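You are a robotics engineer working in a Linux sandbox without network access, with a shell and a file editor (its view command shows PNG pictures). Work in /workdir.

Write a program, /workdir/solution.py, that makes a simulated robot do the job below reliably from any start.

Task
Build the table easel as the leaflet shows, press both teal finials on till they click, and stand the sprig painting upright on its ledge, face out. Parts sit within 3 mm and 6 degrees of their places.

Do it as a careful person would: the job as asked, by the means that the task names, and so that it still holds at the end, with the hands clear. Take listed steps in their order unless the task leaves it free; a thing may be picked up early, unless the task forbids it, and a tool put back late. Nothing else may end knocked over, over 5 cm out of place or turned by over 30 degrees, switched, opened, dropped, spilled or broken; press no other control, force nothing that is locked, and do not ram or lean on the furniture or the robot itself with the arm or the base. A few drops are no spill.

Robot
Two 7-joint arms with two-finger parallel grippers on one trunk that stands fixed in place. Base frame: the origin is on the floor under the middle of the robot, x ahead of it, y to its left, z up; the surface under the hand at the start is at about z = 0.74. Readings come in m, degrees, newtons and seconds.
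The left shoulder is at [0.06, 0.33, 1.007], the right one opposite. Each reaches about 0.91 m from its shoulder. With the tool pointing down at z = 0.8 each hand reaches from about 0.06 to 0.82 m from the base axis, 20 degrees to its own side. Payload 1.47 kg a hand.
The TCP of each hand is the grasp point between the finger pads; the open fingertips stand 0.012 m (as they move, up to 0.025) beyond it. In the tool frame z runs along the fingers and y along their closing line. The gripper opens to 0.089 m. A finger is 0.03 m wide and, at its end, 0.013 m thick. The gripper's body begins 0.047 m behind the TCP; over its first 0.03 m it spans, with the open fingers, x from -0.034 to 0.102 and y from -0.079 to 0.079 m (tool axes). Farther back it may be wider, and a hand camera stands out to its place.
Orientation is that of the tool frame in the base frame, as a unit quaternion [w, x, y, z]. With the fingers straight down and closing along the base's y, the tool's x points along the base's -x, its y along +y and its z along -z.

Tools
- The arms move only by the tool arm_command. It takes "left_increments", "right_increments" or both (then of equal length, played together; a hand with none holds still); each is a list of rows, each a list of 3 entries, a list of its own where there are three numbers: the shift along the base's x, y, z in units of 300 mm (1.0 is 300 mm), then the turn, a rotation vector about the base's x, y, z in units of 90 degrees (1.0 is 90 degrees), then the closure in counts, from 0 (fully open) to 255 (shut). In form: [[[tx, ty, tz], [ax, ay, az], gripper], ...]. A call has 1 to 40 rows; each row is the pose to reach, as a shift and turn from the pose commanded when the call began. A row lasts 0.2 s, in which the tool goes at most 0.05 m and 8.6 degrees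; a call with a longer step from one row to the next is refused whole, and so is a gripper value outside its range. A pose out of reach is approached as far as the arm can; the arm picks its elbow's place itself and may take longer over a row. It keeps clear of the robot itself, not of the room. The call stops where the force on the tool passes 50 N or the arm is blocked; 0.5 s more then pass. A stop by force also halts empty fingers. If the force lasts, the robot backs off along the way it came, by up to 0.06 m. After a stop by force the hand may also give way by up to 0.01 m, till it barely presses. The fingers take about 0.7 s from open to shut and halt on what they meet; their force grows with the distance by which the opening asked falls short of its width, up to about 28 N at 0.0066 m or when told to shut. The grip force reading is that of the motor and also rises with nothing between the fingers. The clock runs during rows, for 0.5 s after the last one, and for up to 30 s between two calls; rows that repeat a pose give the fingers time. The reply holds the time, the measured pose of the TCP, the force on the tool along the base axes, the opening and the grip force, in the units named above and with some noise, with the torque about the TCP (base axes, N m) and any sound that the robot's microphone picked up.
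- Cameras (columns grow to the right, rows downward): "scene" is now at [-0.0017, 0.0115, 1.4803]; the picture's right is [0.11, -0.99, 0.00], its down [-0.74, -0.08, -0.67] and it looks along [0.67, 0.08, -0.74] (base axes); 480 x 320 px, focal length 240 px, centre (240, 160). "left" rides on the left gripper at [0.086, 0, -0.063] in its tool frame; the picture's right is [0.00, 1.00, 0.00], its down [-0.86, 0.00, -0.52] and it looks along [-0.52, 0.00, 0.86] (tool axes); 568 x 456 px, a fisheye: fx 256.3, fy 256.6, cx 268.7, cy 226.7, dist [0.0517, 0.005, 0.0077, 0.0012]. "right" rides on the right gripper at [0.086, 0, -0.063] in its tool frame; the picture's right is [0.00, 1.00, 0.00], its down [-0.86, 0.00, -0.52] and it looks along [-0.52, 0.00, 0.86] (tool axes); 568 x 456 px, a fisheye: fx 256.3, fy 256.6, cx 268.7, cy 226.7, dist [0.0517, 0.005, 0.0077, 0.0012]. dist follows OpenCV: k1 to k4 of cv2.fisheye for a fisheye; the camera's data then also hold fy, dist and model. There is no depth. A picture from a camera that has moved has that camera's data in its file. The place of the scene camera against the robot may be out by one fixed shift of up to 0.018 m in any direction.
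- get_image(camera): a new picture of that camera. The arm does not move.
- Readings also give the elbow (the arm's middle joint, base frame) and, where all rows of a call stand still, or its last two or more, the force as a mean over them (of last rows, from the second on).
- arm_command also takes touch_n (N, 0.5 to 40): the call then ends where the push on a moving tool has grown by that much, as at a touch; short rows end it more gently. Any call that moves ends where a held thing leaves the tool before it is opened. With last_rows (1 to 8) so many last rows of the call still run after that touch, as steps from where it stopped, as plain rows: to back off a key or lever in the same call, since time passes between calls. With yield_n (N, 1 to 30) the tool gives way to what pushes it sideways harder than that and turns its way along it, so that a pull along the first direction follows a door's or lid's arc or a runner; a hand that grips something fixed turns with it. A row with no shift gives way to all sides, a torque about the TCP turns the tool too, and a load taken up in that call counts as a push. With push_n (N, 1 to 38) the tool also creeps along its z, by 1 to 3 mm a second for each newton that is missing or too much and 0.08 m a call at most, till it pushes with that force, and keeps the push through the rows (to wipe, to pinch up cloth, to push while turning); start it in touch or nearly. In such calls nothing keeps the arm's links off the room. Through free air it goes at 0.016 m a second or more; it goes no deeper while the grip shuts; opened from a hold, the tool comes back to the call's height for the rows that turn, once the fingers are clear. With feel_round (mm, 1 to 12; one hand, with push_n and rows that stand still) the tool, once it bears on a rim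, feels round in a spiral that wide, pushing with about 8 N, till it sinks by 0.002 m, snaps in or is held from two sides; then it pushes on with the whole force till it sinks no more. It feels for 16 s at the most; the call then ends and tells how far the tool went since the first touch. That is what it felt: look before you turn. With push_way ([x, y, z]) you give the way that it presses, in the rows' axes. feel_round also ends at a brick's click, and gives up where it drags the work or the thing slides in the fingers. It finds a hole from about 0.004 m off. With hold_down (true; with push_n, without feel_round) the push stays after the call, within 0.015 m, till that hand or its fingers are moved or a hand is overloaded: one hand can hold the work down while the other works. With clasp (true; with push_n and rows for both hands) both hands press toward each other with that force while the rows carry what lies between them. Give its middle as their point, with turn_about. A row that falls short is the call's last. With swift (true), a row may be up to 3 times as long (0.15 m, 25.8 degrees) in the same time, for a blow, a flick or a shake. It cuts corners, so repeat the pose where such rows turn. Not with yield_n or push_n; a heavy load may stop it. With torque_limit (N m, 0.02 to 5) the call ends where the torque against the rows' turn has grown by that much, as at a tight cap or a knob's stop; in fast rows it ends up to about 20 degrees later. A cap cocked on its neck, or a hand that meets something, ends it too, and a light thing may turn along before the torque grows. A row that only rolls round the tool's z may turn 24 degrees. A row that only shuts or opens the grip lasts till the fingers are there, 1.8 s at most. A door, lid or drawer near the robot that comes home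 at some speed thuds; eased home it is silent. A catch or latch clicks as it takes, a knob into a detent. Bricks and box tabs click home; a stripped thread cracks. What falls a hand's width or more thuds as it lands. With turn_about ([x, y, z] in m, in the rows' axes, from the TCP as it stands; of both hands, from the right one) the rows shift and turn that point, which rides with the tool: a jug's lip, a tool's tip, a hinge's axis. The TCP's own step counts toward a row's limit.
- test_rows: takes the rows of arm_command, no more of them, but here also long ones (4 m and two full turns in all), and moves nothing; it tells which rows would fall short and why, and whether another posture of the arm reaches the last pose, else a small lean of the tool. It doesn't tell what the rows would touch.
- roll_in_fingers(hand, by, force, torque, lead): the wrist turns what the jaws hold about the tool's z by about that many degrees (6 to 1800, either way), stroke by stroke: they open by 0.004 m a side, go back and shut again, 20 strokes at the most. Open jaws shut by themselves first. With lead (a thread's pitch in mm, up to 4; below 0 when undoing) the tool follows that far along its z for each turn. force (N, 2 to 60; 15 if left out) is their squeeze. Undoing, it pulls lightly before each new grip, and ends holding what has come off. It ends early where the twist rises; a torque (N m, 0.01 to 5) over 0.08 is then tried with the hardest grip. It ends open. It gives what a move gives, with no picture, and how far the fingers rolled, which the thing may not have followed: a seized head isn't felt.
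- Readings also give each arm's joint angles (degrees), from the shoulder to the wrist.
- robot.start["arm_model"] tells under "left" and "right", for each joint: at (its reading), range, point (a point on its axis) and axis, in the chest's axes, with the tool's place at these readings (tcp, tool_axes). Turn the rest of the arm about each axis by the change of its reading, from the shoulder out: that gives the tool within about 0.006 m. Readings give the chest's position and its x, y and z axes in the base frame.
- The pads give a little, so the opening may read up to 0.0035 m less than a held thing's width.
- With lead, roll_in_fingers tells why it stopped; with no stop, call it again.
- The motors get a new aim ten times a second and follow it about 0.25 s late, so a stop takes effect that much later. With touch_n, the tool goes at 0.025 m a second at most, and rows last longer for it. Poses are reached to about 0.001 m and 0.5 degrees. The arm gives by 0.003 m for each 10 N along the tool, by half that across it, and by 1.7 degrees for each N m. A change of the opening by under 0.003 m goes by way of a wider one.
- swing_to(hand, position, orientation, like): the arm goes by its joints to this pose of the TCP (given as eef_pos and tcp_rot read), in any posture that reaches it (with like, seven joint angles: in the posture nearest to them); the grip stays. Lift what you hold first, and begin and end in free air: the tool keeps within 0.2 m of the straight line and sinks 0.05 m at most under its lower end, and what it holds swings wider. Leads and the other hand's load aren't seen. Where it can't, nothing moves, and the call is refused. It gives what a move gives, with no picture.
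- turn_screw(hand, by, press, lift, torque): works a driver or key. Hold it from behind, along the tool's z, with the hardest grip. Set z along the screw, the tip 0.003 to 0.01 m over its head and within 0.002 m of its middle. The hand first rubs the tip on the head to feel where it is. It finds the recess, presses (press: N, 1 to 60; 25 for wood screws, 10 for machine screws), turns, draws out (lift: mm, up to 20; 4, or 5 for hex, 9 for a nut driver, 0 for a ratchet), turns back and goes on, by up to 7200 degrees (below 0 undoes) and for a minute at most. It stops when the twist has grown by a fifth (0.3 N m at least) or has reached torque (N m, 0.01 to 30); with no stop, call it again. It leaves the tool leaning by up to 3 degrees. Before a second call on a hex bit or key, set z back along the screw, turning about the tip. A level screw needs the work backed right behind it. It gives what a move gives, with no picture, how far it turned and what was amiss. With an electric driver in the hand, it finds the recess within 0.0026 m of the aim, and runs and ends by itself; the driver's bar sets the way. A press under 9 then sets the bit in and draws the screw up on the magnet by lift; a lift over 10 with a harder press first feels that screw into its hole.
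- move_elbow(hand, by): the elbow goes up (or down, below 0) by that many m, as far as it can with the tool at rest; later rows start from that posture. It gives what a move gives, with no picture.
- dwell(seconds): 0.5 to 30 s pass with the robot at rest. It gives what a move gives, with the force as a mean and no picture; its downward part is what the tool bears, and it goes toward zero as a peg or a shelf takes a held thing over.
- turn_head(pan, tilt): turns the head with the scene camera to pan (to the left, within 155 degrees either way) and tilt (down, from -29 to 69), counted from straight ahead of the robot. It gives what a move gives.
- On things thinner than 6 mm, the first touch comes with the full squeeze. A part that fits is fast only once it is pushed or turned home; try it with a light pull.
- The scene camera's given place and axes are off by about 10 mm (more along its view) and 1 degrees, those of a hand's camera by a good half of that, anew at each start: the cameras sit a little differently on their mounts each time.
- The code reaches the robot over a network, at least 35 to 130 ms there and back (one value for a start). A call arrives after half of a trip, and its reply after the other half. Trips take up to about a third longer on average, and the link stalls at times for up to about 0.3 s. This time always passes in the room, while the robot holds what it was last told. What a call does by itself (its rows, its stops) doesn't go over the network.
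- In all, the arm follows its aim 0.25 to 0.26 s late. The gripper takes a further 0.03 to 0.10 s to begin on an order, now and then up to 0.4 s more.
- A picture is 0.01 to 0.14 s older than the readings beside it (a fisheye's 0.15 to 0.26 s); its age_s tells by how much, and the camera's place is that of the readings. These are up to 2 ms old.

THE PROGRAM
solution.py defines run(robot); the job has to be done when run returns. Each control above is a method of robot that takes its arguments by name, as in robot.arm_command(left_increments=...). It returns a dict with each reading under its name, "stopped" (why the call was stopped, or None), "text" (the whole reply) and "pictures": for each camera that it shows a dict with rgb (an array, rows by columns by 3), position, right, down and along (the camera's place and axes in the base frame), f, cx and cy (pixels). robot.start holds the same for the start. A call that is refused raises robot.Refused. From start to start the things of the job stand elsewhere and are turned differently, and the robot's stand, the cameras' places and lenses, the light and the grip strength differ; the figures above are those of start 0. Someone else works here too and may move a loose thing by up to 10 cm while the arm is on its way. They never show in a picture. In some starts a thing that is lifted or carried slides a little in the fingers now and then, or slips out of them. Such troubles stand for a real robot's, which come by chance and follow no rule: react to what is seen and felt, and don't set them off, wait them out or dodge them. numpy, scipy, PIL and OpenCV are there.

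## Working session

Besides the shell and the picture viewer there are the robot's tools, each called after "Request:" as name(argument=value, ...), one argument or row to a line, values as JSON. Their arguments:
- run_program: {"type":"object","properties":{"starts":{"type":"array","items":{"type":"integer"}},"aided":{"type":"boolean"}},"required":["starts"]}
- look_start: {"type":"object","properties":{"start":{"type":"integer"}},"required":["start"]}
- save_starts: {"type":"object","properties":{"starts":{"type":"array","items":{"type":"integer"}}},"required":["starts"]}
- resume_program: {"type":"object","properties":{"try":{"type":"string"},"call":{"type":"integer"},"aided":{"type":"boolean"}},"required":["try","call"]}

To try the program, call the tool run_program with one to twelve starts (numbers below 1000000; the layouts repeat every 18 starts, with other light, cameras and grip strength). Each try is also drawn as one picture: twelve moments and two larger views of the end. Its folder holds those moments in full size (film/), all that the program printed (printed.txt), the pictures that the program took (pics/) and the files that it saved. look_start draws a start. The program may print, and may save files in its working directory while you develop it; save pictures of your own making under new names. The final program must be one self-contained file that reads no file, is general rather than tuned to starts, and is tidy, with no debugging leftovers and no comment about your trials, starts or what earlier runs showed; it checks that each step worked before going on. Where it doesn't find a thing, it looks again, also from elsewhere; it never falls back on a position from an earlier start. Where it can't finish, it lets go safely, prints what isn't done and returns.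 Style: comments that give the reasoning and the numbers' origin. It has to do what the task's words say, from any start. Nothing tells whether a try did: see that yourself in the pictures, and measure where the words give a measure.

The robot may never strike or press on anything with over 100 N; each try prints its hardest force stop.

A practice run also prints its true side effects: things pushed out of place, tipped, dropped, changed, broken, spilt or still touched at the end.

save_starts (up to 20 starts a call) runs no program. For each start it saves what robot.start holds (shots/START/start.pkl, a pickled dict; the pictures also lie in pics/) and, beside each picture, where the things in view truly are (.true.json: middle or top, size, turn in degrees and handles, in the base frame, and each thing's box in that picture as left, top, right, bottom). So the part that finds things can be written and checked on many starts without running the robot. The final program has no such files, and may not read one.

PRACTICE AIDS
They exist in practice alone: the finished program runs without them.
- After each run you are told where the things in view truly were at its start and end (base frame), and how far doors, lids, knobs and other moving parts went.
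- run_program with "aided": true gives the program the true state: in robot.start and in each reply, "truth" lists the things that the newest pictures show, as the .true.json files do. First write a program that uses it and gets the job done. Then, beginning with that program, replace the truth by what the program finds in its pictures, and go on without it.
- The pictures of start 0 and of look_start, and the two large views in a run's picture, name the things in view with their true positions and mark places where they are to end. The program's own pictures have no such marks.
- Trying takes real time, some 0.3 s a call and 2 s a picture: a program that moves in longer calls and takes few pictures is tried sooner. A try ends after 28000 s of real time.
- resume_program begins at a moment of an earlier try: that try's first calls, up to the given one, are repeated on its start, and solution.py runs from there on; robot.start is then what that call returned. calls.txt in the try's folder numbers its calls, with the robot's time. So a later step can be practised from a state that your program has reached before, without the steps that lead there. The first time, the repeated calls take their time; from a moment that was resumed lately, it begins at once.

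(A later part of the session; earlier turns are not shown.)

```bash
cd /workdir; wc -l src/*.py; cat src/g_job.py
```

```text
   341 src/a_geom.py
   125 src/b_view.py
   212 src/c_arm.py
   413 src/d_see.py
   447 src/e_world.py
   340 src/f_plan.py
   596 src/g_job.py
  2474 total

# ---------------------------------------------------------------- the job

TABLE_HEIGHT = 0.74   # as the task gives it; the board is 6 mm thick
# Poses for an overview, for the left hand: x and y from the board's middle, then turns about z, x and y.
# The mount can only be told from views that are turned and tilted against each other.
OVERVIEW = [(-0.06, 0.33, 0, 0, -22), (-0.07, 0.26, 80, 0, 0), (-0.13, 0.3, -80, 15, 0), (-0.14, 0.14, -140, 0, -5),
            (-0.08, 0.04, -70, 0, -20), (-0.07, 0.06, 0, -20, 0), (-0.1, 0.2, 20, 25, 10)]
HOVER = 0.022   # a part is carried to this far over where it engages: it may have slid down in the fingers on the way
# Where to aim (mm along and across the pads, turn) if a part does not go in: as measured, twice, then round
# about, in steps as wide as the play of a tab in its slot. The camera sees least how far along the pads it is.
NUDGES = [(0, 0, 0), (0, 0, 0), (-1.2, 0, 0), (1.2, 0, 0), (0, 1, 0), (0, -1, 0), (-2.4, 0, 0), (2.4, 0, 0),
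          (0, 0, 1.5), (0, 0, -1.5), (-3.6, 0, 0), (3.6, 0, 0)]


class Moved(Trouble):
    """A part was not where it had been seen; nothing has been touched."""
    patience = 6


class Cramped(Trouble):
    """A part could not be taken where it lay and was pushed aside, which may have moved others too."""
    patience = 14


class Missing(Trouble):
    """A search of the whole table has not found a part."""
    patience = 1


class Load:
    """The part that a hand holds, with its pose in the tool frame."""

    def __init__(self, part, hold):
        self.part, self.arm, self.width, self.mishaps = part, hold.arm, hold.grasp.width, 0
        # While it is raised, a scooped edge slides some way down the sloping finger.
        self.pose = shift(0, 0, 0.014 * bool(hold.lead_in[1:])) @ inverse(hold.grasp.pose)
        self.anchor = self.pose   # its pose as grasped, or after the last clear slide

    @property
    def place(self):
        return self.arm.tool @ self.pose

    @property
    def grasp(self):
        return Grasp(inverse(self.pose), self.width, 0)

    def height(self, goal):
        return (apply(self.place, self.part.shape.middle) - apply(goal, self.part.shape.middle))[2]

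    def is_held(self):
        return abs(self.arm.opening - self.width + MM) < max(3.5 * MM, 0.15 * self.width)   # the pads give a little


class Job:
    def __init__(self, robot):
        self.robot, self.readings = robot, dict(robot.start)
        self.arms = [Arm(robot, self.readings, name) for name in ("left", "right")]
        self.world = self.load = None
        self.attempt = None        # the part, arm and grasp of the move that is under way
        self.busy = self.arms[0]   # the arm that was used last; the other one is at rest

    # ------------------------------------------------------------ getting about and looking

    def unfold(self, arm):
        """From the start pose to the rest pose, high over everything, with the wrist unwound."""
        up = arm.aim.copy()
        up[0, 3], up[2, 3] = min(up[0, 3], 0.4), arm.rest[2, 3]
        roll = np.degrees(arm.joints[6]) * np.sign(arm.chain.forward(arm.joints)[2][6, 2])
        arm.travel(up, up @ turn(Z, roll / 2), up @ turn(Z, roll), arm.rest)
        arm.swing(arm.rest)

    def way_to(self, arm, goal):
        points, load = hand_at(arm.opening).skin, self.load
        if load:
            points = np.vstack([points, apply(load.pose, load.part.shape.skin)])
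        poses = route(self.world, arm.chain, arm.aim, goal, points, load and load.part)
        if not poses:
            raise Trouble(f"the {arm.name} arm has no clear way")
        return poses

    def park(self, arm):
        if distance(arm.aim, arm.rest) > 0.01:
            try:
                arm.travel(*self.way_to(arm, arm.rest))
            except Trouble:   # feel the way up and toward the shoulder, high enough for the arm to swing
                inward = unit((arm.chain.shoulder - arm.aim[:3, 3]) * (1, 1, 0))
                raised = shift(0, 0, 0.04) @ arm.aim
                arm.move(raised, shift(0.08 * inward + (arm.rest - raised)[2, 3] * Z) @ raised, step=5 * MM, touch_n=8)
                if arm.tool[2, 3] < arm.rest[2, 3] - 0.07:
                    raise
                arm.swing(arm.rest)
        if arm.twist() > 17 or arm.strained:
            arm.swing(arm.rest)

    def go(self, arm, goal):
        # The robot lets the elbow drift; ways are planned for the plain posture, so that is taken again in time.
        if arm is not self.busy or not self.load and (arm.twist() > 50 or arm.strained):
            self.park(self.busy)
            self.busy = arm
        try:
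            poses = self.way_to(arm, goal)
        except Trouble:
            if self.load:
                raise
            self.park(arm)
            poses = self.way_to(arm, goal)
        arm.travel(*poses, step=0.03 if self.load else 0.045)

    def approach(self, hold):
        """Bring a hand before a hold, on the way no wider open than the plan had it."""
        arm = hold.arm
        if arm.opening > hold.opening:
            arm.grip(hold.opening)
        self.go(arm, hold.outside)
        if arm.twist() > 50:   # the arm has wound itself up on the way: come again from its rest
            self.go(arm, hold.outside)
        arm.grip(hold.opening)

    def find_board(self):
        ground = ground_grid((0.15, -0.75), (1.0, 0.75), Sweep.STEP) + (TABLE_HEIGHT + 6 * MM) * Z
        for pan, down in ((4, 52), (-10, 46), (18, 46), (4, 62)):
            self.robot.turn_head(pan=pan, tilt=down)
            self.robot.dwell(seconds=0.5)
            board = Sweep([View(self.robot.get_image(camera="scene")["pictures"]["scene"])], ground).board()
            if board is not None:
                return board
        raise Trouble("the blue board is nowhere to be seen")

    def overview(self, arm, offset=(0, 0)):
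        """Pictures of an arm's half of the table, from over the tallest part."""
        views, s = [], arm.sign
        for x, y, yaw, roll, pitch in OVERVIEW:
            place = self.world.board @ shift(x + offset[0], s * (y + offset[1]), 0.255)
            T = arm.chain.within_reach(place @ turn(X, s * roll) @ turn(Y, pitch) @ turn(Z, s * yaw) @ FINGERS_DOWN)
            if T is not None:
                self.go(arm, T)
                arm.grip(FULL_OPENING)
                views.append(arm.look())
        return views

    def survey(self):
        """Calibrate both hand cameras, then measure the board and find the parts."""
        for arm in self.arms:
            self.unfold(arm)
        world = self.world = World(self.find_board())
        own = {arm: [] for arm in self.arms}
        for arm in self.arms:
            for offset in ((0, 0), (-0.04, -0.05)):
                own[arm] += self.overview(arm, offset)
                arm.mount, quality = calibrate(own[arm], world.board[2, 3])
                if quality > 0.45:
                    break
        views = sum(own.values(), [])
        if not world.follow_board(views, 28):
            raise Trouble("the hand cameras do not find the board")
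        fixed = BOARD.at(world.board)
        kept = [(part.shape, locate(part.shape, world.board @ part.home, views, fixed, (2, 2, 0.5, 0.1, 0.1, 1)))
                for part in world.parts if part.home is not None]
        for arm in self.arms:
            arm.mount = recalibrate(own[arm], [(shape, fit.pose) for shape, fit in kept if fit.support > 0.4], fixed)
        world.follow_board(views, 2)
        world.table = world.board
        world.search(world.parts, views)
        world.picture = world.hues(world.board @ PAINTING_BLOCK, views)

    def views_of(self, point, count):
        """Close pictures of a place from several sides, with the open hand as low as is safe."""
        arm = min(self.arms, key=lambda arm: np.linalg.norm(point - arm.chain.shoulder) - 0.12 * (arm is self.busy))
        solids, skin, views = self.world.obstacles(), hand_at(FULL_OPENING).skin, []
        x, y, _ = point - arm.chain.shoulder
        for yaw in np.degrees(np.arctan2(y, x)) + arm.sign * np.array([125, -125, 0, 65, -65]):
            # A thing 40 mm to the camera's far side of the TCP is amid the picture and clear of the fingers.
            poses = (arm.chain.within_reach(level(point + height * Z, yaw) @ shift(0.04, 0, 0) @ FINGERS_DOWN)
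                     for height in np.arange(0.1, 0.31, 0.025))
            T = next((T for T in poses if T is not None and clearance(apply(T, skin), solids, 0.04) >= 0.03), None)
            if T is not None and len(views) < count:
                self.go(arm, T)
                arm.grip(FULL_OPENING)
                views.append(arm.look())
        return views

    def find(self, part):
        """Make sure where and how a loose part lies: at its place, near it, or anywhere on the table."""
        world = self.world
        for offset in (None, (0, 0), (-0.06, 0.06)):
            if offset is not None:
                views = [view for arm in sorted(self.arms, key=lambda arm: arm is not self.busy)
                         for view in self.overview(arm, offset)]
                world.search(world.lost(), views)
            for _ in range(3):
                known = part.last if part.pose is None else part.pose
                if known is None:
                    break
                middle = apply(known, part.shape.middle)
                views = self.views_of(world.ground(middle), 3 if part.pose is None or part.shape is PAINTING else 2)
                if part.pose is not None and world.confirm(part, part.pose, views):
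                    return
                world.put(part, None)
                world.search([part], views, middle)
                if part.pose is None:
                    break
        part.last = None
        raise Missing(f"the {part.name} cannot be found")

    # ------------------------------------------------------------ picking

    def sight(self, part, hold):
        """Look at the part under the hand and fit the grasp to where it is now."""
        before = part.pose
        view = hold.arm.look()
        if not (self.world.follow(part, [view]) if part.sure else self.world.confirm(part, before, [view])):
            self.world.put(part, None)
            raise Moved(f"the {part.name} is gone")
        self.world.watch(view, part)
        if np.any(np.array(misfit(part.shape, part.pose, before)) > (5 * MM, 15 if part.shape is FINIAL else 5)):
            if part.shape is FINIAL:   # it takes pictures from several sides to tell how it lies
                self.world.put(part, None)
            raise Moved(f"the {part.name} does not lie as it was seen before")
        now = min((part.pose @ S for S in SYMMETRIES[part.shape]), key=lambda T: angle_between(T, before))
        hold.part_pose = now @ inverse(before) @ hold.part_pose

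    def grasp(self, part, hold):
        arm, self.attempt = hold.arm, (part, hold.arm, hold.grasp)
        self.approach(hold)
        self.sight(part, hold)
        arm.travel(hold.outside, step=0.02)
        try:
            arm.creep(hold.entry)
            self.sight(part, hold)
            arm.settle(hold.entry, 0.9 * MM)
            self.world.put(part, None)
            if hold.lead_in[1:]:
                arm.travel(*(T @ hold.tool for T in hold.lead_in[1:]), step=5 * MM)
            arm.grip(0)
            load = Load(part, hold)
            if not load.is_held():
                arm.grip(hold.opening)
                part.failures[hold.grasp.kind] += 1
                raise Trouble(f"the fingers missed the {part.name}")
        except Trouble:
            arm.travel(*(T @ hold.tool for T in hold.lead_in[-2::-1]), hold.outside, step=0.015)
            raise
        self.load, part.held, arm.heard = load, True, ""

    def pick(self, part, hold):
        self.grasp(part, hold)
        hold.arm.creep(shift(0, 0, LIFT) @ hold.arm.aim)

    # ------------------------------------------------------------ placing

    def measure(self, on_base):
        """See how the part sits in the fingers and, in the same picture, where the easel is."""
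        load, world = self.load, self.world
        view, shape = load.arm.look(), load.part.shape
        if not load.is_held():
            raise Trouble(f"the {shape.name} slipped out")
        # The pads fix it across their faces; along them it may have slid or swung.
        twist = 6 if load.width > 0.035 else 0.7   # on the side's tapered flanks the pads fix less
        near, far = (0.7, 0.4, 0.7, 0.5, 0.7, 0.5), (6, 0.5, 9, twist, 10, twist)
        frame = view.tool
        if shape is PAINTING:   # edge-on, a swing can hardly be told from a slide; it hangs plumb, so take the slide
            far = (1.5, 0.5, 9, 0.7, 0.7, 0.7)
            frame = frame @ turn(Y, np.degrees(np.arctan2(-frame[2, 0], -frame[2, 2])))
        # All pictures of a held part err alike: weighed against the last fit, their error would add up.
        fit = track(shape, view.tool @ load.anchor, [view], world.solids(), near, far, frame)
        if fit.support < FOUND - 0.1:
            raise Trouble(f"the {shape.name} cannot be made out in the fingers")
        seen = inverse(view.tool) @ fit.pose
        if distance(seen, load.anchor) > 3 * MM or angle_between(seen, load.anchor) > 2.5:
            load.anchor = seen
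        load.pose = load.anchor if shape is PAINTING else seen   # edge-on, less would be the fit's own error
        if on_base and not world.follow(world.base, [view], shape.at(fit.pose)):
            raise Trouble("the easel is not where it was")

    def align(self, goal, gap, on_base):
        """Hold the part at a gap over its goal, until a new picture asks for hardly any change."""
        load = self.load
        for _ in range(4):
            target = shift(0, 0, gap) @ goal() @ inverse(load.pose)
            load.arm.creep(target)
            self.measure(on_base)
            if np.all(np.array(misfit(load.part.shape, target @ load.pose, shift(0, 0, gap) @ goal())) < (2 * MM, 2)):
                return

    def lower(self, give, entry, on_base):
        """Carry the part over its place and let it down by touch until it is in. Returns its hold there."""
        load, world, arm = self.load, self.world, self.load.arm
        anchor = (lambda: world.base.pose) if on_base else (lambda: world.board)
        place, nudge = inverse(anchor()) @ give.part_pose, NUDGES[0]
        gap = entry + 5 * MM if entry else HOVER   # with nothing to go into, the way down needs no aim
        across = unit((place @ give.grasp.pose)[:3, 1] * (1, 1, 0))

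        def goal():
            offset = (nudge[0] * np.cross(across, Z) + nudge[1] * across) * MM
            return anchor() @ level(place[:3, 3] + offset, nudge[2]) @ pose(place[:3, :3])

        hover = shift(0, 0, entry + HOVER) @ goal() @ inverse(load.pose)
< truncated lines 308-322 >
...(goal())) > 2 * MM:
                self.measure(on_base)
            # A hidden slide blurs the painting's height, and only the lip, a whole entry up, could hold it back.
            if abs(load.height(goal())) < entry * (0.75 if load.part.shape is PAINTING else 0.5):
                return give
            arm.creep(shift(0, 0, max(gap - load.height(goal()), 3 * MM)) @ arm.aim)
        raise Trouble(f"the {load.part.name} does not go into its place")

    def press(self, step):
        """Push a finial home, harder each time, until it clicks."""
        load, arm, home = self.load, self.load.arm, self.world.base.pose @ step.final
        for force in (8, 14, 20):
            if "snap" not in arm.heard:
                arm.feel(shift(0, 0, -10 * MM) @ arm.aim, force, step=MM)
        # After a touch the arm backs off a little and draws the side up by the finial: set it down again.
        arm.travel(shift(0, 0, -np.clip(load.height(home), 0, 0.01)) @ arm.aim, step=2 * MM)
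        if "snap" not in arm.heard:   # then it was on already, or it stands beside its peg
            self.measure(on_base=True)
            if misfit(FINIAL, load.place, self.world.base.pose @ step.final)[0] > 3 * MM:
                raise Trouble("the finial does not click")

    def tip_back(self):
        """Let the upright painting go and ease its top back between the loose fingers.

        The rail is in the way of leaning it in the grip. It passes its tipping point at 7 degrees and then
        lies on the rear pad, which goes back as far as the rail allows.
        """
        load, base = self.load, self.world.base.pose
        arm, play = load.arm, 3 * MM
        top = apply(load.place, (0, 0, PAINTING.corners[:, 2].max()))
        load.part.last, load.part.held, self.load = load.place, False, None
        arm.grip(load.width + 2 * play)
        tips = apply(arm.aim, hand_at(load.width + 2 * play).corners)[:, 2].min()
        raised = shift(0, 0, top[2] - 7 * MM - tips) @ arm.aim
        pad = apply(inverse(base) @ arm.tool, (0, 0, tip_reach(load.width)))[0] + load.width / 2 + play
        room = RAIL.corners[:, 0].min() + TOP_PEG[0] * MM - 13 * MM - 3 * MM - pad
        arm.travel(raised, step=0.005)
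        arm.feel(shift(base[:3, 0] * room) @ raised, 5)
        arm.travel(shift(0, 0, 0.012) @ arm.aim, step=0.002)

    def release(self, opening, back):
        """Open and back off along the fingers. Until it is seen again, the part counts as lost."""
        arm = self.busy
        if self.load:
            self.load.part.last, self.load.part.held, self.load = self.load.place, False, None
            arm.grip(opening)
        arm.travel(arm.aim @ shift(0, 0, -back), step=0.012)

    def set_down(self, give=None):
        """Put the held part down at a free place. One that is let go past its tipping point stays lost."""
        world, load, shape = self.world, self.load, self.load.part.shape
        if give is None:
            holds = (Spot(world, load.part, T, strict=False).best(load.arm, load.grasp)
                     for T in itertools.islice(world.stages(load.part, load.place, RESTS[shape]), 150))
            give = next((hold for hold in holds if hold.cost < np.inf), None)
            if give is None:
                return self.let_go()
        in_block = shape is SIDE and any(distance(give.part_pose, T) < MM for T in world.blocks())
        give = self.lower(give, STEPS[0].entry if in_block else 0, on_base=False)
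        load.arm.grip(load.width + 4 * MM)   # it rights itself between the loose fingers
        self.release(give.opening, give.back)
        if in_block or min(tilts_from_rests(shape, give.part_pose)) < 5:
            world.put(load.part, give.part_pose)

    def let_go(self):
        """The last resort: lower the load as it hangs, over a free place if there is a way, till it touches."""
        world, load, arm = self.world, self.load, self.load.arm
        points = np.vstack([apply(load.place, load.part.shape.skin), apply(arm.aim, hand_at(arm.opening).skin)])
        foot = np.r_[apply(load.place, load.part.shape.middle)[:2], points[:, 2].min()]
        spots = apply(world.board, ground_grid((-0.09, -0.3), (0.1, 0.31), 0.03).reshape(-1, 3))
        free = [spot for spot in spots if arm.chain.natural(shift(spot - foot) @ arm.aim, strict=False) is not None]
        with contextlib.suppress(Trouble, ValueError):
            spot = max(free, key=lambda spot: clearance(points + spot - foot, world.solids(), 0.05)
                       - 0.03 * np.linalg.norm(spot - foot))
            self.go(arm, shift(spot - foot + 0.03 * Z) @ arm.aim)
        arm.move(shift(0, 0, -0.25) @ arm.aim, step=4 * MM, touch_n=3)
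        self.release(arm.opening + 0.012, 0.05)

    def push(self, hold, way, length):
        """Push a part along with shut fingers, no harder than the loose base and board stand."""
        arm = hold.arm
        self.approach(hold)
        if not arm.feel(hold.tool, 5, step=5 * MM):
            arm.settle(hold.tool, 0.6 * MM)
            arm.feel(shift(way * (SHOVE_GAP + length)) @ arm.aim, 6, step=2 * MM if length < 0.02 else 4 * MM)
        clear = shift(-way * 4 * MM) @ arm.aim
        arm.travel(clear, clear @ shift(0, 0, -hold.back), step=0.01)

    def dislodge(self, part):
        """Push a part that no grasp fits into the open, or the flat painting on toward where it can be scooped up."""
        world, spot, skin = self.world, Spot(self.world, part, part.pose), apply(part.pose, part.shape.skin)

        def pusher(way, length, facing, aside=0):
            point = contact(skin, way, facing) + aside * np.cross(Z, facing)
            hold = shove(self.arms, spot, point, way, length, facing, SHOVE_LEANS)
            return hold and route(world, hold.arm.chain, hold.arm.rest, hold.outside, hand_at(0).skin) and hold

        def pushes():
            options = list(itertools.product(self.arms, MAKESHIFTS[PAINTING]))
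            for way, length, facing, end in world.slides(pusher) if lies_flat(part) else ():
                if Scoop(world, part, end).usable(options, 1):
                    yield from ((way, min(length, most), facing) for most in (0.2, 0.1, 0.05, 0.02))
            for asides in ([0], [0.01, -0.01]):   # close to a wall, the rim of the pads has to do
                yield from ((way, length, way, aside) for way, length in world.escapes(part) for aside in asides)

        for way, length, *how in pushes():
            hold = pusher(way, length, *how)
            if hold:
                self.push(hold, way, length)
                world.put(part, shift(way * length) @ part.pose)
                world.put(part, None)
                raise Cramped(f"the {part.name} had to be pushed")
        raise Trouble(f"the {part.name} cannot be taken where it lies")

    def centre(self, part):
        """Nothing guides the painting along the ledge: ease it to the middle, by its edge and low, lest it tip."""
        offset = apply(part.seat, PAINTING.middle)[1]
        way = -np.sign(offset) * self.world.base.pose[:3, 1]
        edge = apply(part.pose, (0, np.sign(offset) * 51 * MM, 25 * MM))
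        leans = [(20, 0), (30, 0), (40, 0)]
        hold = shove(self.arms, Spot(self.world, part, part.pose), edge, way, abs(offset), way, leans, overlap=0.025)
        if hold is None:
            raise Trouble("there is no room to push the painting to the middle")
        self.push(hold, way, abs(offset))
        self.world.adopt(part, part.step, self.world.base.pose @ part.step.final)

    # ------------------------------------------------------------ the steps

    def plan(self, part, options, start, end):
        """The best holds for taking a part from one spot to another for which there are also ways, or None."""
        for _ in range(6):
            holds = transfer(options, start, end)
            if holds is None or passable(self.world, part, *holds, end.rise):
                return holds
        return None

    def regrasp(self, part, end):
        """Lay a part down in between, where and how it can be taken for its place, or at least is nearer to that."""
        world, shape = self.world, part.shape
        start = (Scoop if lies_flat(part) else Spot)(world, part, part.pose)
        firm = list(itertools.product(self.arms, GRASPS[shape]))
        every = firm + list(itertools.product(self.arms, MAKESHIFTS[shape]))
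        usable, number = start.usable(every), np.argmin(tilts_from_rests(shape, part.pose))
        tipped = TIPPED.get((shape, number))

        def stages(*rests):
            poses = itertools.islice(world.stages(part, part.pose, rests), 80) if usable else []
            return [Spot(world, part, T) for T in poses]

        def ready(stage):
            return tipped is not None or transfer(firm, stage, end)

        goals = stages(RESTS[shape][0] if tipped is None else tipped)
        halts = stages(*[RESTS[shape][0] @ flip for flip in FLIPS] if shape is PAINTING else [RESTS[shape][number]])
        best_goals = functools.cache(lambda: list(itertools.islice(filter(ready, goals), 8)))
        for options, leads_on in ((goals, ready), (halts * (tipped is None), ready),
                                  (halts, lambda stage: any(transfer(every, stage, goal) for goal in best_goals())),
                                  (halts * lies_flat(part), lambda stage: True)):
            for stage in options:
                holds = transfer(usable, start, stage) and leads_on(stage) and self.plan(part, usable, start, stage)
                if holds:
                    self.pick(part, holds[0])
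                    return self.set_down(holds[1])
        self.dislodge(part)

    def do(self, step):
        """Do a step, or bring its part nearer to where that can be done."""
        world = self.world
        goal = world.base.pose @ step.place
        part = min((part for part in world.parts if part.shape is step.shape and part.step is None),
                   key=lambda part: np.inf if part.pose is None else distance(part.pose, goal))
        if part.pose is None or part.shape is PAINTING and not part.sure:
            self.find(part)
        if part.shape is not FINIAL and world.adopt(part, step, part.pose):
            return
        end = Spot(world, part, goal, step.entry + HOVER)
        firm = list(itertools.product(self.arms, GRASPS[part.shape]))
        if not end.usable(firm, 1):
            raise Trouble(f"no hand has room to put the {part.name} in")
        holds = self.plan(part, firm, Spot(world, part, part.pose), end)
        if holds is None:
            return self.regrasp(part, end)
        take, give = holds
        if part.shape is FINIAL and np.all(np.array(misfit(FINIAL, part.pose, goal)) < (6 * MM, 10)):
            self.grasp(part, take)   # it is on its peg and may be fast: press, don't lift
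        else:
            self.pick(part, take)
            give = self.lower(give, step.entry, on_base=True)
        if step.shape is FINIAL:
            self.press(step)
        elif step.shape is PAINTING:
            self.tip_back()
        self.release(give.opening, give.back)
        world.adopt(part, step, world.base.pose @ step.final)
        views = [take.arm.look()]
        if not (world.follow(world.base, views) and world.review(views, [part])):
            self.audit()

    def audit(self):
        """Look the easel over from all sides; what is not in its place counts as open again."""
        world, base = self.world, self.world.base
        views = []
        for _ in range(2):
            if base.pose is None:
                self.find(base)
            views = self.views_of(apply(base.pose, (0, 0, 0.05)), 3)
            if world.follow(base, views) or world.follow(base, views, bare=True):   # parts may have come off
                world.review(views, world.built(), strike=True)
                return views
            world.put(base, None)
        raise Trouble("the easel cannot be made out")

    def empty_hand(self):
        """Get rid of the load after a trouble: by plan at first, and more plainly each time that this fails."""
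        load, arm = self.load, self.load.arm
        load.mishaps += 1
        if arm.opening < 3 * MM or "snap" in arm.heard or load.mishaps > 2:
            self.release(arm.opening + 0.012, 0.0 if arm.opening < 3 * MM else 0.04)
        elif load.is_held() and load.mishaps == 1:
            self.measure(on_base=False)
            self.set_down()
        else:
            self.let_go()

    def recover(self):
        """Whatever went wrong, get the hand empty and see where everything is, before anything else is moved."""
        if self.load:
            self.empty_hand()
        self.world.follow_board(self.audit(), 10)   # it lies loose on the table
        for part in self.world.lost():
            if part.last is not None:
                with contextlib.suppress(Missing):   # it is looked for again when its step comes
                    self.find(part)

    def build(self):
        world, troubles = self.world, []
        shaken, checked = world.base.pose is None, False
        for _ in range(90):
            try:
                if shaken:
                    self.recover()
                    shaken = False
                elif world.open_steps():
                    checked = False
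                    self.do(world.open_steps()[0])
                elif not checked:
                    self.audit()
                    checked = True
                elif abs(apply(world.painting.seat, PAINTING.middle)[1]) > 1.8 * MM:
                    checked = False
                    self.centre(world.painting)
                else:
                    return
            except Exception as trouble:   # also a fit that an odd picture makes fail: a new look may mend that
                troubles.append((len(world.built()), str(trouble)))
                if troubles.count(troubles[-1]) > getattr(trouble, "patience", 2):
                    raise
                print(f"Trying again: {trouble}.")
                if not isinstance(trouble, Moved):
                    shaken = True
                    if self.attempt:
                        self.attempt[0].failures[self.attempt[1:]] += 1
            self.attempt = None

    def finish(self):
        """Leave the hands empty and clear of the work."""
        while self.load:
                self.empty_hand()
            self.park(self.busy)


def run(robot):
    job = Job(robot)
    try:
        job.survey()
        job.build()
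    except Exception as trouble:
        print(f"Stopped: {trouble}.")
    if job.world:
        job.finish()
    missing = [step.name for step in (job.world.open_steps() if job.world else STEPS)]
    print("Not done: " + ", ".join(missing) + "." if missing else "The easel is built and the painting stands on it.")
```

```bash
cd /workdir; cat src/c_arm.py; cat dev/ed.py; cat /tmp/cfg.py; cat dev/z_debug.py | head -120
```

```text
# ---------------------------------------------------------------- arms

FINGERS_DOWN = pose(np.diag([1.0, -1.0, -1.0]))   # camera on the far side: the wrist's last joint is mid-range


class Bump(Trouble):
    """A hand has met something hard at speed; that is not to happen again and again."""
    patience = 2


class Chain:
    """An arm's kinematics from the model in robot.start; angles in radians."""

    def __init__(self, model, chest):
        self.zero = np.radians(model["at"])
        self.low, self.high = np.radians(model["range"]).T
        self.low[4], self.high[4] = np.radians([-115, 115])   # farther round, the wrist has flipped and can't get back
        self.points, self.axes = apply(chest, model["point"]), unit(np.array(model["axis"])) @ chest[:3, :3].T
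        self.tool = chest @ pose(Rotation.from_matrix(np.transpose(model["tool_axes"])).as_matrix(), model["tcp"])
        self.shoulder = self.points[0]
        # Places to work at keep this far from the joints' ends, for the robot picks its elbow a little
        # differently and a straightened arm gets stuck. Ways between them may use up a third of that.
        self.margins = np.radians([[10, 10, 10, 42, 10, 10, 24], [10, 10, 10, 6, 10, 10, 24]])

    def forward(self, q):
        """The tool's pose, and a point on and the direction of each joint's axis."""
        R, t, points, axes = np.eye(3), np.zeros(3), np.empty((7, 3)), np.empty((7, 3))
        for i, rotation in enumerate((q - self.zero)[:, None] * self.axes):
            points[i], axes[i] = R @ self.points[i] + t, R @ self.axes[i]
            R = R @ cv2.Rodrigues(rotation)[0]
            t = points[i] - R @ self.points[i]
        return pose(R, t) @ self.tool, points, axes

    def solve(self, T, q, rounds=12, strict=True):
        """Joint angles near q for the pose T, with the elbow kept up; None if there are none."""
        weight, margins = np.array([1, 1, 1, 0.3, 0.3, 0.3]), self.margins * (1 if strict else 0.67)
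        for count in range(rounds):
            tool, points, axes = self.forward(q)
            error = np.append(T[:3, 3] - tool[:3, 3], np.radians(rotation_between(tool, T))) * weight
            if count and np.linalg.norm(error) < 0.001:
                return q
            jacobian = np.vstack([np.cross(axes, tool[:3, 3] - points).T, axes.T]) * weight[:, None]
            back = jacobian.T @ np.linalg.inv(jacobian @ jacobian.T + 1e-4 * np.eye(6))
            change = back @ error
            if count < rounds / 2:
                change -= (np.eye(7) - back @ jacobian)[:, 2] * 0.3 * q[2]
            q = np.clip(q + change * min(1, 0.4 / (np.abs(change).max() + 1e-9)),
                        self.low + margins[0], self.high - margins[1])
        return None

    def roll(self, T):
        """How far the tool is turned from the direction in which the arm reaches out to it."""
        x, y, _ = T[:3, 3] - self.shoulder
        yaw = np.arctan2(T[1, 0] + T[0, 1], T[0, 0] - T[1, 1])
        return (np.arctan2(y, x) - yaw + np.pi) % (2 * np.pi) - np.pi

    def near(self, T):
        """A quick test that rules out poses far out of reach: the wrist lies some 0.24 m behind the TCP."""
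        return np.linalg.norm(apply(T, (0, 0, -0.24)) - self.shoulder) < 0.73

    def natural(self, T, strict=True):
        """The plain elbow-up posture for a pose, or None."""
        x, y, _ = T[:3, 3] - self.shoulder
        mirror = np.sign(self.axes[0, 2])   # the left arm's odd joints count backwards
        guess = np.array([np.arctan2(y, x) * mirror, 0.1, 0, 1.8, 0, 1.3, self.roll(T) * mirror])
        return self.solve(T, guess, 24, strict) if self.near(T) else None

    def within_reach(self, T):
        """The pose, drawn in toward the shoulder as far as need be; None if 0.2 m won't do."""
        inward = unit((self.shoulder - T[:3, 3]) * (1, 1, 0))
        return next((P for P in (shift(inward * d) @ T for d in np.arange(0, 0.21, 0.02))
                     if self.natural(P) is not None), None)

    def halfway(self, A, B):
        """The pose between two, turned the way round that the wrist can go."""
        T = pose(turn(rotation_between(A, B), 0.5)[:3, :3] @ A[:3, :3], (A[:3, 3] + B[:3, 3]) / 2)
        if abs(self.roll(T) - (self.roll(A) + self.roll(B)) / 2) > np.pi / 2:
            T = T @ turn(Z, 180)
        return T

    def wrist_room(self, q, solids):
        """How far the wrist and the forearm, as balls of 55 mm radius, are from solids and from the robot's body."""
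        _, points, axes = self.forward(q)
        wrist = np.linspace(points[6] + axes[6] * ((points[5] - points[6]) @ axes[6]), points[5], 3)
        # By test_rows, the wrist must stay 0.06 m before the shoulders and 0.24 m from the other one.
        chest = (wrist - self.shoulder)[:, 0].min() - 0.06
        other_arm = np.linalg.norm(wrist - self.shoulder * (1, -1, 1), axis=1).min() - 0.24
        balls = np.vstack([wrist, np.linspace(points[5], points[3], 6)[1:]])
        return min(clearance(balls, solids, 0.08) - 0.055, chest, other_arm)


class Arm:
    """One arm: its readings, the pose it was last told, and its basic moves."""

    def __init__(self, robot, readings, name):
        self.robot, self.readings, self.name = robot, readings, name
        self.sign = 1 if name == "left" else -1
        chest = pose(np.transpose(readings["chest axes"]), readings["chest position"])
        self.chain = Chain(robot.start["arm_model"][name], chest)
        self.aim, self.closure = self.tool, 0
        self.mount = None   # the camera's pose in the tool frame, once calibrated
        self.heard = ""
        self.strained = False   # whether it has fallen short of a pose since it last took the plain posture
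        self.rest = level((0.33, 0.52 * self.sign, 1.1), 30 * self.sign) @ FINGERS_DOWN

    def reading(self, key):
        return np.array(self.readings[f"{self.name}_{key}"], float)

    @property
    def tool(self):
        return pose(Rotation.from_quat(np.roll(self.reading("tcp_rot"), -1)).as_matrix(), self.reading("eef_pos"))

    @property
    def opening(self):
        return float(self.reading("width"))

    @property
    def joints(self):
        return np.radians(self.reading("joint angles"))

    def twist(self):
        """By how much the farthest joint is off the plain posture."""
        plain = self.chain.natural(self.tool, strict=False)
        return 180 if plain is None else np.degrees(np.abs(self.joints - plain).max())

    def call(self, control, **arguments):
        try:
            reply = getattr(self.robot, control)(**arguments)
        except self.robot.Refused as refusal:
            raise Trouble(f"the robot refused: {refusal}") from None
        self.readings.update(reply)
        self.heard += " ".join(line for line in reply["text"].splitlines() if line.startswith("heard"))
        return reply

    def play(self, poses, **options):
        """Go through poses, one a row. Returns why the arm stopped early, or None."""
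        for first in range(0, len(poses), 40):
            part = poses[first:first + 40]
            rows = [[((T[:3, 3] - self.aim[:3, 3]) / 0.3).tolist(), (rotation_between(self.aim, T) / 90).tolist(),
                     self.closure] for T in part]
            reply = self.call("arm_command", **{self.name + "_increments": rows}, **options)
            why = reply["stopped"] or ("out of reach" if "out of reach" in reply["text"] else None)
            if not why:
                self.aim = part[-1]
                continue
            self.aim, self.strained = self.tool, self.strained or why == "out of reach"
            if "row's line" in reply["text"]:   # after a touch the aim stays on the way, beside the tool
                way = along([part[0]] + part, 0.2 * MM, 0.5)
                self.aim = min(way, key=lambda T: distance(T, self.aim))
            return why
        return None

    def move(self, *poses, step=0.04, **options):
        """Go straight from pose to pose; the last row is repeated so that the arm is at rest afterwards."""
        rows = along([self.aim, *poses], step, np.clip(step * 250, 2, 7.5))
        return self.play(rows + rows[-1:], **options)

    def mishap(self, why):
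        if why == "out of reach":
            return Trouble(f"the {self.name} arm fell short of a pose")
        return Trouble("the part slipped out") if "left the tool" in why else Bump("a hand ran into something")

    def travel(self, *poses, step=0.04):
        far = distance(self.aim, poses[-1]) > 0.06
        why = self.move(*poses, step=step)
        if why:
            raise self.mishap(why)
        if far:   # rows count from the robot's own aim, which a stop leaves a little unknown: learn it back
            self.aim = shift(0.3 * (self.tool[:3, 3] - self.aim[:3, 3])) @ self.aim

    def feel(self, target, force, step=2 * MM):
        """Go slowly to a pose; True if something was touched on the way."""
        why = self.move(target, step=step, touch_n=force)
        if why and "as much as was asked" not in why:
            raise self.mishap(why)
        return bool(why)

    def creep(self, target):
        """A short move close to things, on which nothing should be met."""
        if self.feel(target, 6, step=5 * MM):
            raise Trouble(f"the {self.name} hand met something")

    def settle(self, target, within, point=(0, 0, 0)):
        """Bring a point of the tool closely to its place: the joints stick by about 1 mm, the readings show it."""
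        for _ in range(4):
            error = apply(target, point) - apply(self.tool, point)
            twist = rotation_between(self.tool, target)
            if np.linalg.norm(error * (1, 1, 0.4)) < within and np.linalg.norm(twist) < 0.5:
                return
            aim = pose(turn(twist, 0.7 * (np.linalg.norm(twist) > 0.25))[:3, :3] @ self.aim[:3, :3])
            aim[:3, 3] = apply(self.aim, point) + 0.7 * error - apply(aim, point)
            self.travel(aim, step=0.01)

    def grip(self, opening):
        closure = int(np.clip(round(255 * (1 - opening / FULL_OPENING)), 0, 255))
        if closure != self.closure:
            self.closure = closure
            self.play([self.aim] * 3)

    def swing(self, T):
        """Take the plain posture at a pose in free air."""
        q = self.chain.natural(T)
        self.call("swing_to", hand=self.name, position=T[:3, 3].tolist(), like=np.degrees(q).tolist(),
                  orientation=np.roll(Rotation.from_matrix(T[:3, :3]).as_quat(), 1).tolist())
        self.aim, self.strained = self.tool, False

    def look(self):
        time.sleep(0.4)   # a picture is a quarter second old: the arm must have been at rest by then
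        picture = self.call("get_image", camera=self.name)["pictures"][self.name]
        return View(picture, self.tool, self.opening, self.mount)


def sub(f,a,b,n=1):
    f='/workdir/src/'+{'a':'a_geom.py','b':'b_view.py','c':'c_arm.py','d':'d_see.py','e':'e_world.py','f':'f_plan.py','g':'g_job.py'}.get(f,f)
    s=open(f).read(); assert a in s,(f,a); assert n!=1 or s.count(a)==1,(f,a,s.count(a)); open(f,'w').write(s.replace(a,b))
_D['cap']=2500
_D['drops']=dict(side=0.25,ledge=0.45,rail=0.4,finial=0.25,painting=0.35)


# ======== dev only
import time as _t, pickle as _pk, traceback as _tb
np.set_printoptions(precision=1,suppress=True,linewidth=200)
_SH={'easel side':SIDE,'easel ledge':LEDGE,'easel top rail':RAIL,'sprig painting':PAINTING,'teal finial':FINIAL,'easel base':BASE}
_D=dict(t0=_t.time(),truth=None,n=0,log=[],job=None,calls=0)
def _p(*a): print(f"[{_t.time()-_D['t0']:.0f}s c{_D['calls']} p{_D['n']}]",*a,flush=True)
def _err(shape,T):
    c=[t for t in _D['truth'] or [] if _SH.get(t['name']) is shape]
    if not c: return ''
    m=apply(T,shape.middle); t=min(c,key=lambda t:np.linalg.norm(m-t['centre']))
    return f"err {(m-t['centre'])*1000} yaw {(heading(T)-t['yaw']-90+90)%180-90:.1f}"
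_look=Arm.look
def look(self):
    v=_look(self); _D['truth']=self.readings.get('truth'); _D['n']+=1; v.n=_D['n']
    pic=dict(self.readings['pictures'][self.name]); pic['rgb']=cv2.imencode('.png',np.asarray(pic['rgb'],np.uint8))[1]
    w=_D['job'].world; l=_D['job'].load
    _D['log'].append(dict(n=v.n,cam=self.name,pic=pic,tool=v.tool,opening=v.opening,truth=_D['truth'],board=w.board,parts=[(p.name,p.pose,p.seat) for p in w.parts],load=l and (l.part.name,l.pose)))
    return v
Arm.look=look
def _wrap(cls,name,before=None,after=None):
    f=getattr(cls,name) if cls else globals()[name]
    def g(*a,**k):
        if before: before(*a,**k)
        r=f(*a,**k)
        if after: after(r,*a,**k)
        return r
    setattr(cls,name,g) if cls else globals().__setitem__(name,g)
_track=track
def track(shape,guess,views,others,near,far,frame=None):
    r=_track(shape,guess,views,others,near,far,frame)
    d=apply(r.pose,shape.middle)-apply(guess,shape.middle); rot=rotation_between(guess,r.pose)
    if frame is not None: d=d@frame[:3,:3]; rot=rot@frame[:3,:3]
    _p(f"    track {shape.name}{' in hand' if frame is not None else ''} s={r.support:.2f} n={r.count} d={d*1000} r={rot}",_err(shape,r.pose)); return r
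_wrap(None,'calibrate',after=lambda r,*a:_p('calibrated',round(r[1],2)))
_wrap(World,'search',after=lambda r,w,parts,*a:_p('  search',*[f"\n      {p.name} "+('LOST' if p.pose is None else f"{p.pose[:3,3]*1000} tilt {tilt(p.pose):.0f} {_err(p.shape,p.pose)}") for p in parts]))
_J=[]
_wrap(World,'judge',after=lambda r,w,p,*a,**k:_J.append(f"{r.support:.2f}"))
_wrap(World,'confirm',before=lambda *a:_J.clear(),after=lambda r,w,p,*a:_p('  confirm',p.name,r,' '.join(_J),*([f'tilt {tilt(p.pose):.0f} head {heading(p.pose):.0f}',_err(p.shape,p.pose)] if r else [])))
_wrap(Job,'do',before=lambda j,s:_p('STEP',s.name))
_wrap(Job,'grasp',before=lambda j,p,h:_p(f"  pick {p.name} {h.arm.name} at {h.tool[:3,3]*1000} lean {180-tilt(h.tool):.0f} roll {np.degrees(h.arm.chain.roll(h.tool)):.0f} grasp {h.grasp.pose[:3,3]*1000} open {h.opening*1000:.0f} cost {h.cost:.1f}"),
      after=lambda r,j,p,h:_p(f"  gripped w={h.arm.opening*1000:.1f} dq={np.degrees(h.arm.joints-h.arm.chain.natural(h.arm.tool,False)).round() if h.arm.chain.natural(h.arm.tool,False) is not None else None}"))
for _n in ('recover','let_go','audit','set_down','regrasp','tip_back','press','release','find','dislodge','push','centre'): _wrap(Job,_n,before=lambda j,*a,_n=_n,**k:_p('  '+_n))
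def _felt(r,a,target,force,**k):
    l=_D['job'].load
    if r or force!=6: _p(f"    feel {force}N -> {r} short by {(a.tool[:3,3]-target[:3,3])*1000} F={a.reading('ft_force')} {a.heard}")
_wrap(Arm,'feel',after=_felt)
def _note(reply,a,*args,**k):
    if reply.get('stopped') and 'as much as was asked' not in reply['stopped']: _p('    STOPPED',reply['stopped'],a.tool[:3,3]*1000)
    for line in reply['text'].splitlines():
        if line.startswith('heard'): _p('    '+line)
    f=a.reading('ft_force')
    if np.linalg.norm(f)>12: _p('    FORCE',f)
_wrap(Arm,'call',after=_note)
_wrap(Job,'__init__',after=lambda r,j,*a:_D.update(job=j))
class _R:
    def __init__(s,r): s._r=r
    def __getattr__(s,n):
        f=getattr(s._r,n)
        if n in('start','Refused'): return f
        def g(*a,**k):
            _D['calls']+=1
            if _t.time()-_D['t0']>_D.get('cap',1500): raise KeyboardInterrupt('dev time cap')
            return f(*a,**k)
        return g
def _restore(job,run,n):
    import glob
    d=_pk.load(open(glob.glob(f'/workdir/runs/{run}*/dbg.pkl')[0],'rb')); e=[e for e in d['log'] if e['n']==n][0]
    for a in job.arms: a.mount=d['mounts'][a.name]
    w=job.world=World(e['board'])
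    for p,(name,T,seat) in zip(w.parts,e['parts']):
        p.pose,p.seat,p.sure=T,seat,p.home is not None
        if seat is not None: p.step=min((s for s in STEPS if s.shape is p.shape),key=lambda s:distance(s.final,seat))
def _peek(tag,name='painting'):
    j=_D['job']; r=j.robot.get_image(camera=j.busy.name)
    _p('   PEEK',tag,[(t['centre'],t['yaw'],t.get('tilt')) for t in r['truth'] if name in t['name']],'tool',j.busy.tool[:3,3]*1000,'aim',j.busy.aim[:3,3]*1000,f'w {j.busy.opening*1000:.1f}')
def _truths():
    return '; '.join(f"{t['name'][-6:]} {np.round(np.array(t['centre'])*1000)} y{t['yaw']:.0f} t{t['tilt']}" for t in _D['truth'] or [] if t['name'] in _SH)
_wrap(Job,'audit',after=lambda r,j:_p('   truth:',_truths()))
# ---- injected drops
_rng=np.random.default_rng()
_D['drops']={}
_go=Job.go
def go(self,arm,goal):
    l=self.load
    if l and _D['drops'].get(l.part.name,0)>_rng.random() and getattr(l.part,'dropped',0)<_D.get('most',1) and (l.part.shape is not FINIAL or goal[2,3]>0.9):
        l.part.dropped=getattr(l.part,'dropped',0)+1
        rows=along([arm.aim,*self.way_to(arm,goal)],0.03,7.5)[-36:]
        k=_D.get('row') or int(_rng.integers(1,len(rows)+1)); rows=(rows+rows[-1:]*3)[:k+3]; wide=int(255*(1-(l.width+0.006)/FULL_OPENING))
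        _p(f'INJECT drop of {l.part.name} at row {k}/{len(rows)}',apply(rows[k-1]@l.pose,l.part.shape.middle)*1000)
        inc=[[((T[:3,3]-arm.aim[:3,3])/0.3).tolist(),(rotation_between(arm.aim,T)/90).tolist(),255 if i<k else wide] for i,T in enumerate(rows)]
        rep=arm.call('arm_command',**{arm.name+'_increments':inc}); arm.aim=arm.tool if rep['stopped'] else rows[-1]; arm.play([arm.aim]*3)
        raise Trouble('injected drop')
    _go(self,arm,goal)
Job.go=go
_run=run
def run(robot):
    import io,sys,contextlib as cl
    real=sys.stdout; f=open('log.txt','w')
    class Tee:
        def write(s,x):
            f.write(x); f.flush()
            if any(k in x for k in ('Trying','Stopped:','Not done','is built','INJECT','Error','end, clock')): real.write(x[-110:].strip()+'\n')
        def flush(s): pass
    with cl.redirect_stdout(Tee()):
        try: _run(_R(robot))
        except BaseException: print(_tb.format_exc())
        _p('end, clock',_D['job'].readings['clock'])
    f.close()
    _pk.dump(dict(log=_D['log'],mounts={a.name:a.mount for a in _D['job'].arms}),open('dbg.pkl','wb'))
_wrap(Job,'push',before=lambda j,h,way,length:_p(f"    push {h.arm.name} way {way} len {length*1000:.0f} at {h.tool[:3,3]*1000} z {h.tool[:3,2]} y {h.tool[:3,1]}"))
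_print=print
def print(*a,**k):
    import sys
    e=sys.exc_info()[1]
    if e is not None and not isinstance(e,(Trouble,KeyboardInterrupt)) and str(a[0]).startswith(('Trying','Stopped')): _print(_tb.format_exc())
    _print(*a,**k)
```

```bash
cd /workdir; sed -n 290,330p src/g_job.py; grep -n "class Trouble" -A4 src/a_geom.py; grep -n "failures" src/*.py
```

```text
        place, nudge = inverse(anchor()) @ give.part_pose, NUDGES[0]
        gap = entry + 5 * MM if entry else HOVER   # with nothing to go into, the way down needs no aim
        across = unit((place @ give.grasp.pose)[:3, 1] * (1, 1, 0))

        def goal():
            offset = (nudge[0] * np.cross(across, Z) + nudge[1] * across) * MM
            return anchor() @ level(place[:3, 3] + offset, nudge[2]) @ pose(place[:3, :3])

        hover = shift(0, 0, entry + HOVER) @ goal() @ inverse(load.pose)
        if on_base and load.part.shape is FINIAL:   # it comes from outside: between the sides no finger would reach it
            beside = arm.chain.within_reach(shift(1.5 * place[1, 3] * anchor()[:3, 1]) @ hover)
            self.go(arm, hover if beside is None else beside)
        self.go(arm, hover)
        self.measure(on_base)
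        for nudge in NUDGES:
            give = Spot(world, load.part, goal(), entry + 0.01, strict=False).test(arm, load.grasp, goal(), 0)
            if give.cost == np.inf:
                raise Trouble(f"the {load.part.name} has slid so that the hand has no room")
            self.align(goal, gap, on_base)
            arm.settle(shift(0, 0, gap - MM) @ goal() @ inverse(load.pose), 0.6 * MM, load.pose[:3, 3])
            arm.feel(shift(0, 0, -load.height(goal()) - 9 * MM) @ arm.aim, 5)
            if "snap" in arm.heard or not entry:
                return give
            if abs(load.height(goal())) > 2 * MM:
                self.measure(on_base)
            # A hidden slide blurs the painting's height, and only the lip, a whole entry up, could hold it back.
            if abs(load.height(goal())) < entry * (0.75 if load.part.shape is PAINTING else 0.5):
                return give
            arm.creep(shift(0, 0, max(gap - load.height(goal()), 3 * MM)) @ arm.aim)
        raise Trouble(f"the {load.part.name} does not go into its place")

    def press(self, step):
        """Push a finial home, harder each time, until it clicks."""
        load, arm, home = self.load, self.load.arm, self.world.base.pose @ step.final
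        for force in (8, 14, 20):
            if "snap" not in arm.heard:
                arm.feel(shift(0, 0, -10 * MM) @ arm.aim, force, step=MM)
        # After a touch the arm backs off a little and draws the side up by the finial: set it down again.
        arm.travel(shift(0, 0, -np.clip(load.height(home), 0, 0.01)) @ arm.aim, step=2 * MM)
        if "snap" not in arm.heard:   # then it was on already, or it stands beside its peg
            self.measure(on_base=True)
29:class Trouble(Exception):
30-    """A step did not go as planned; the job looks again and retries, this many times for the same trouble."""
31-    patience = 3
32-
33-
src/e_world.py:91:        self.failures = collections.Counter()   # troubles for each arm and grasp; misses for each kind of grasp
src/f_plan.py:111:        self.solids, self.slabs, self.failures = world.solids(part), world.slabs(), part.failures
src/f_plan.py:219:        return grasp.cost + 0.8 * start.failures[arm, grasp] if start.failures[grasp.kind] < 2 else np.inf
src/g_job.py:239:                part.failures[hold.grasp.kind] += 1
src/g_job.py:574:                        self.attempt[0].failures[self.attempt[1:]] += 1
```

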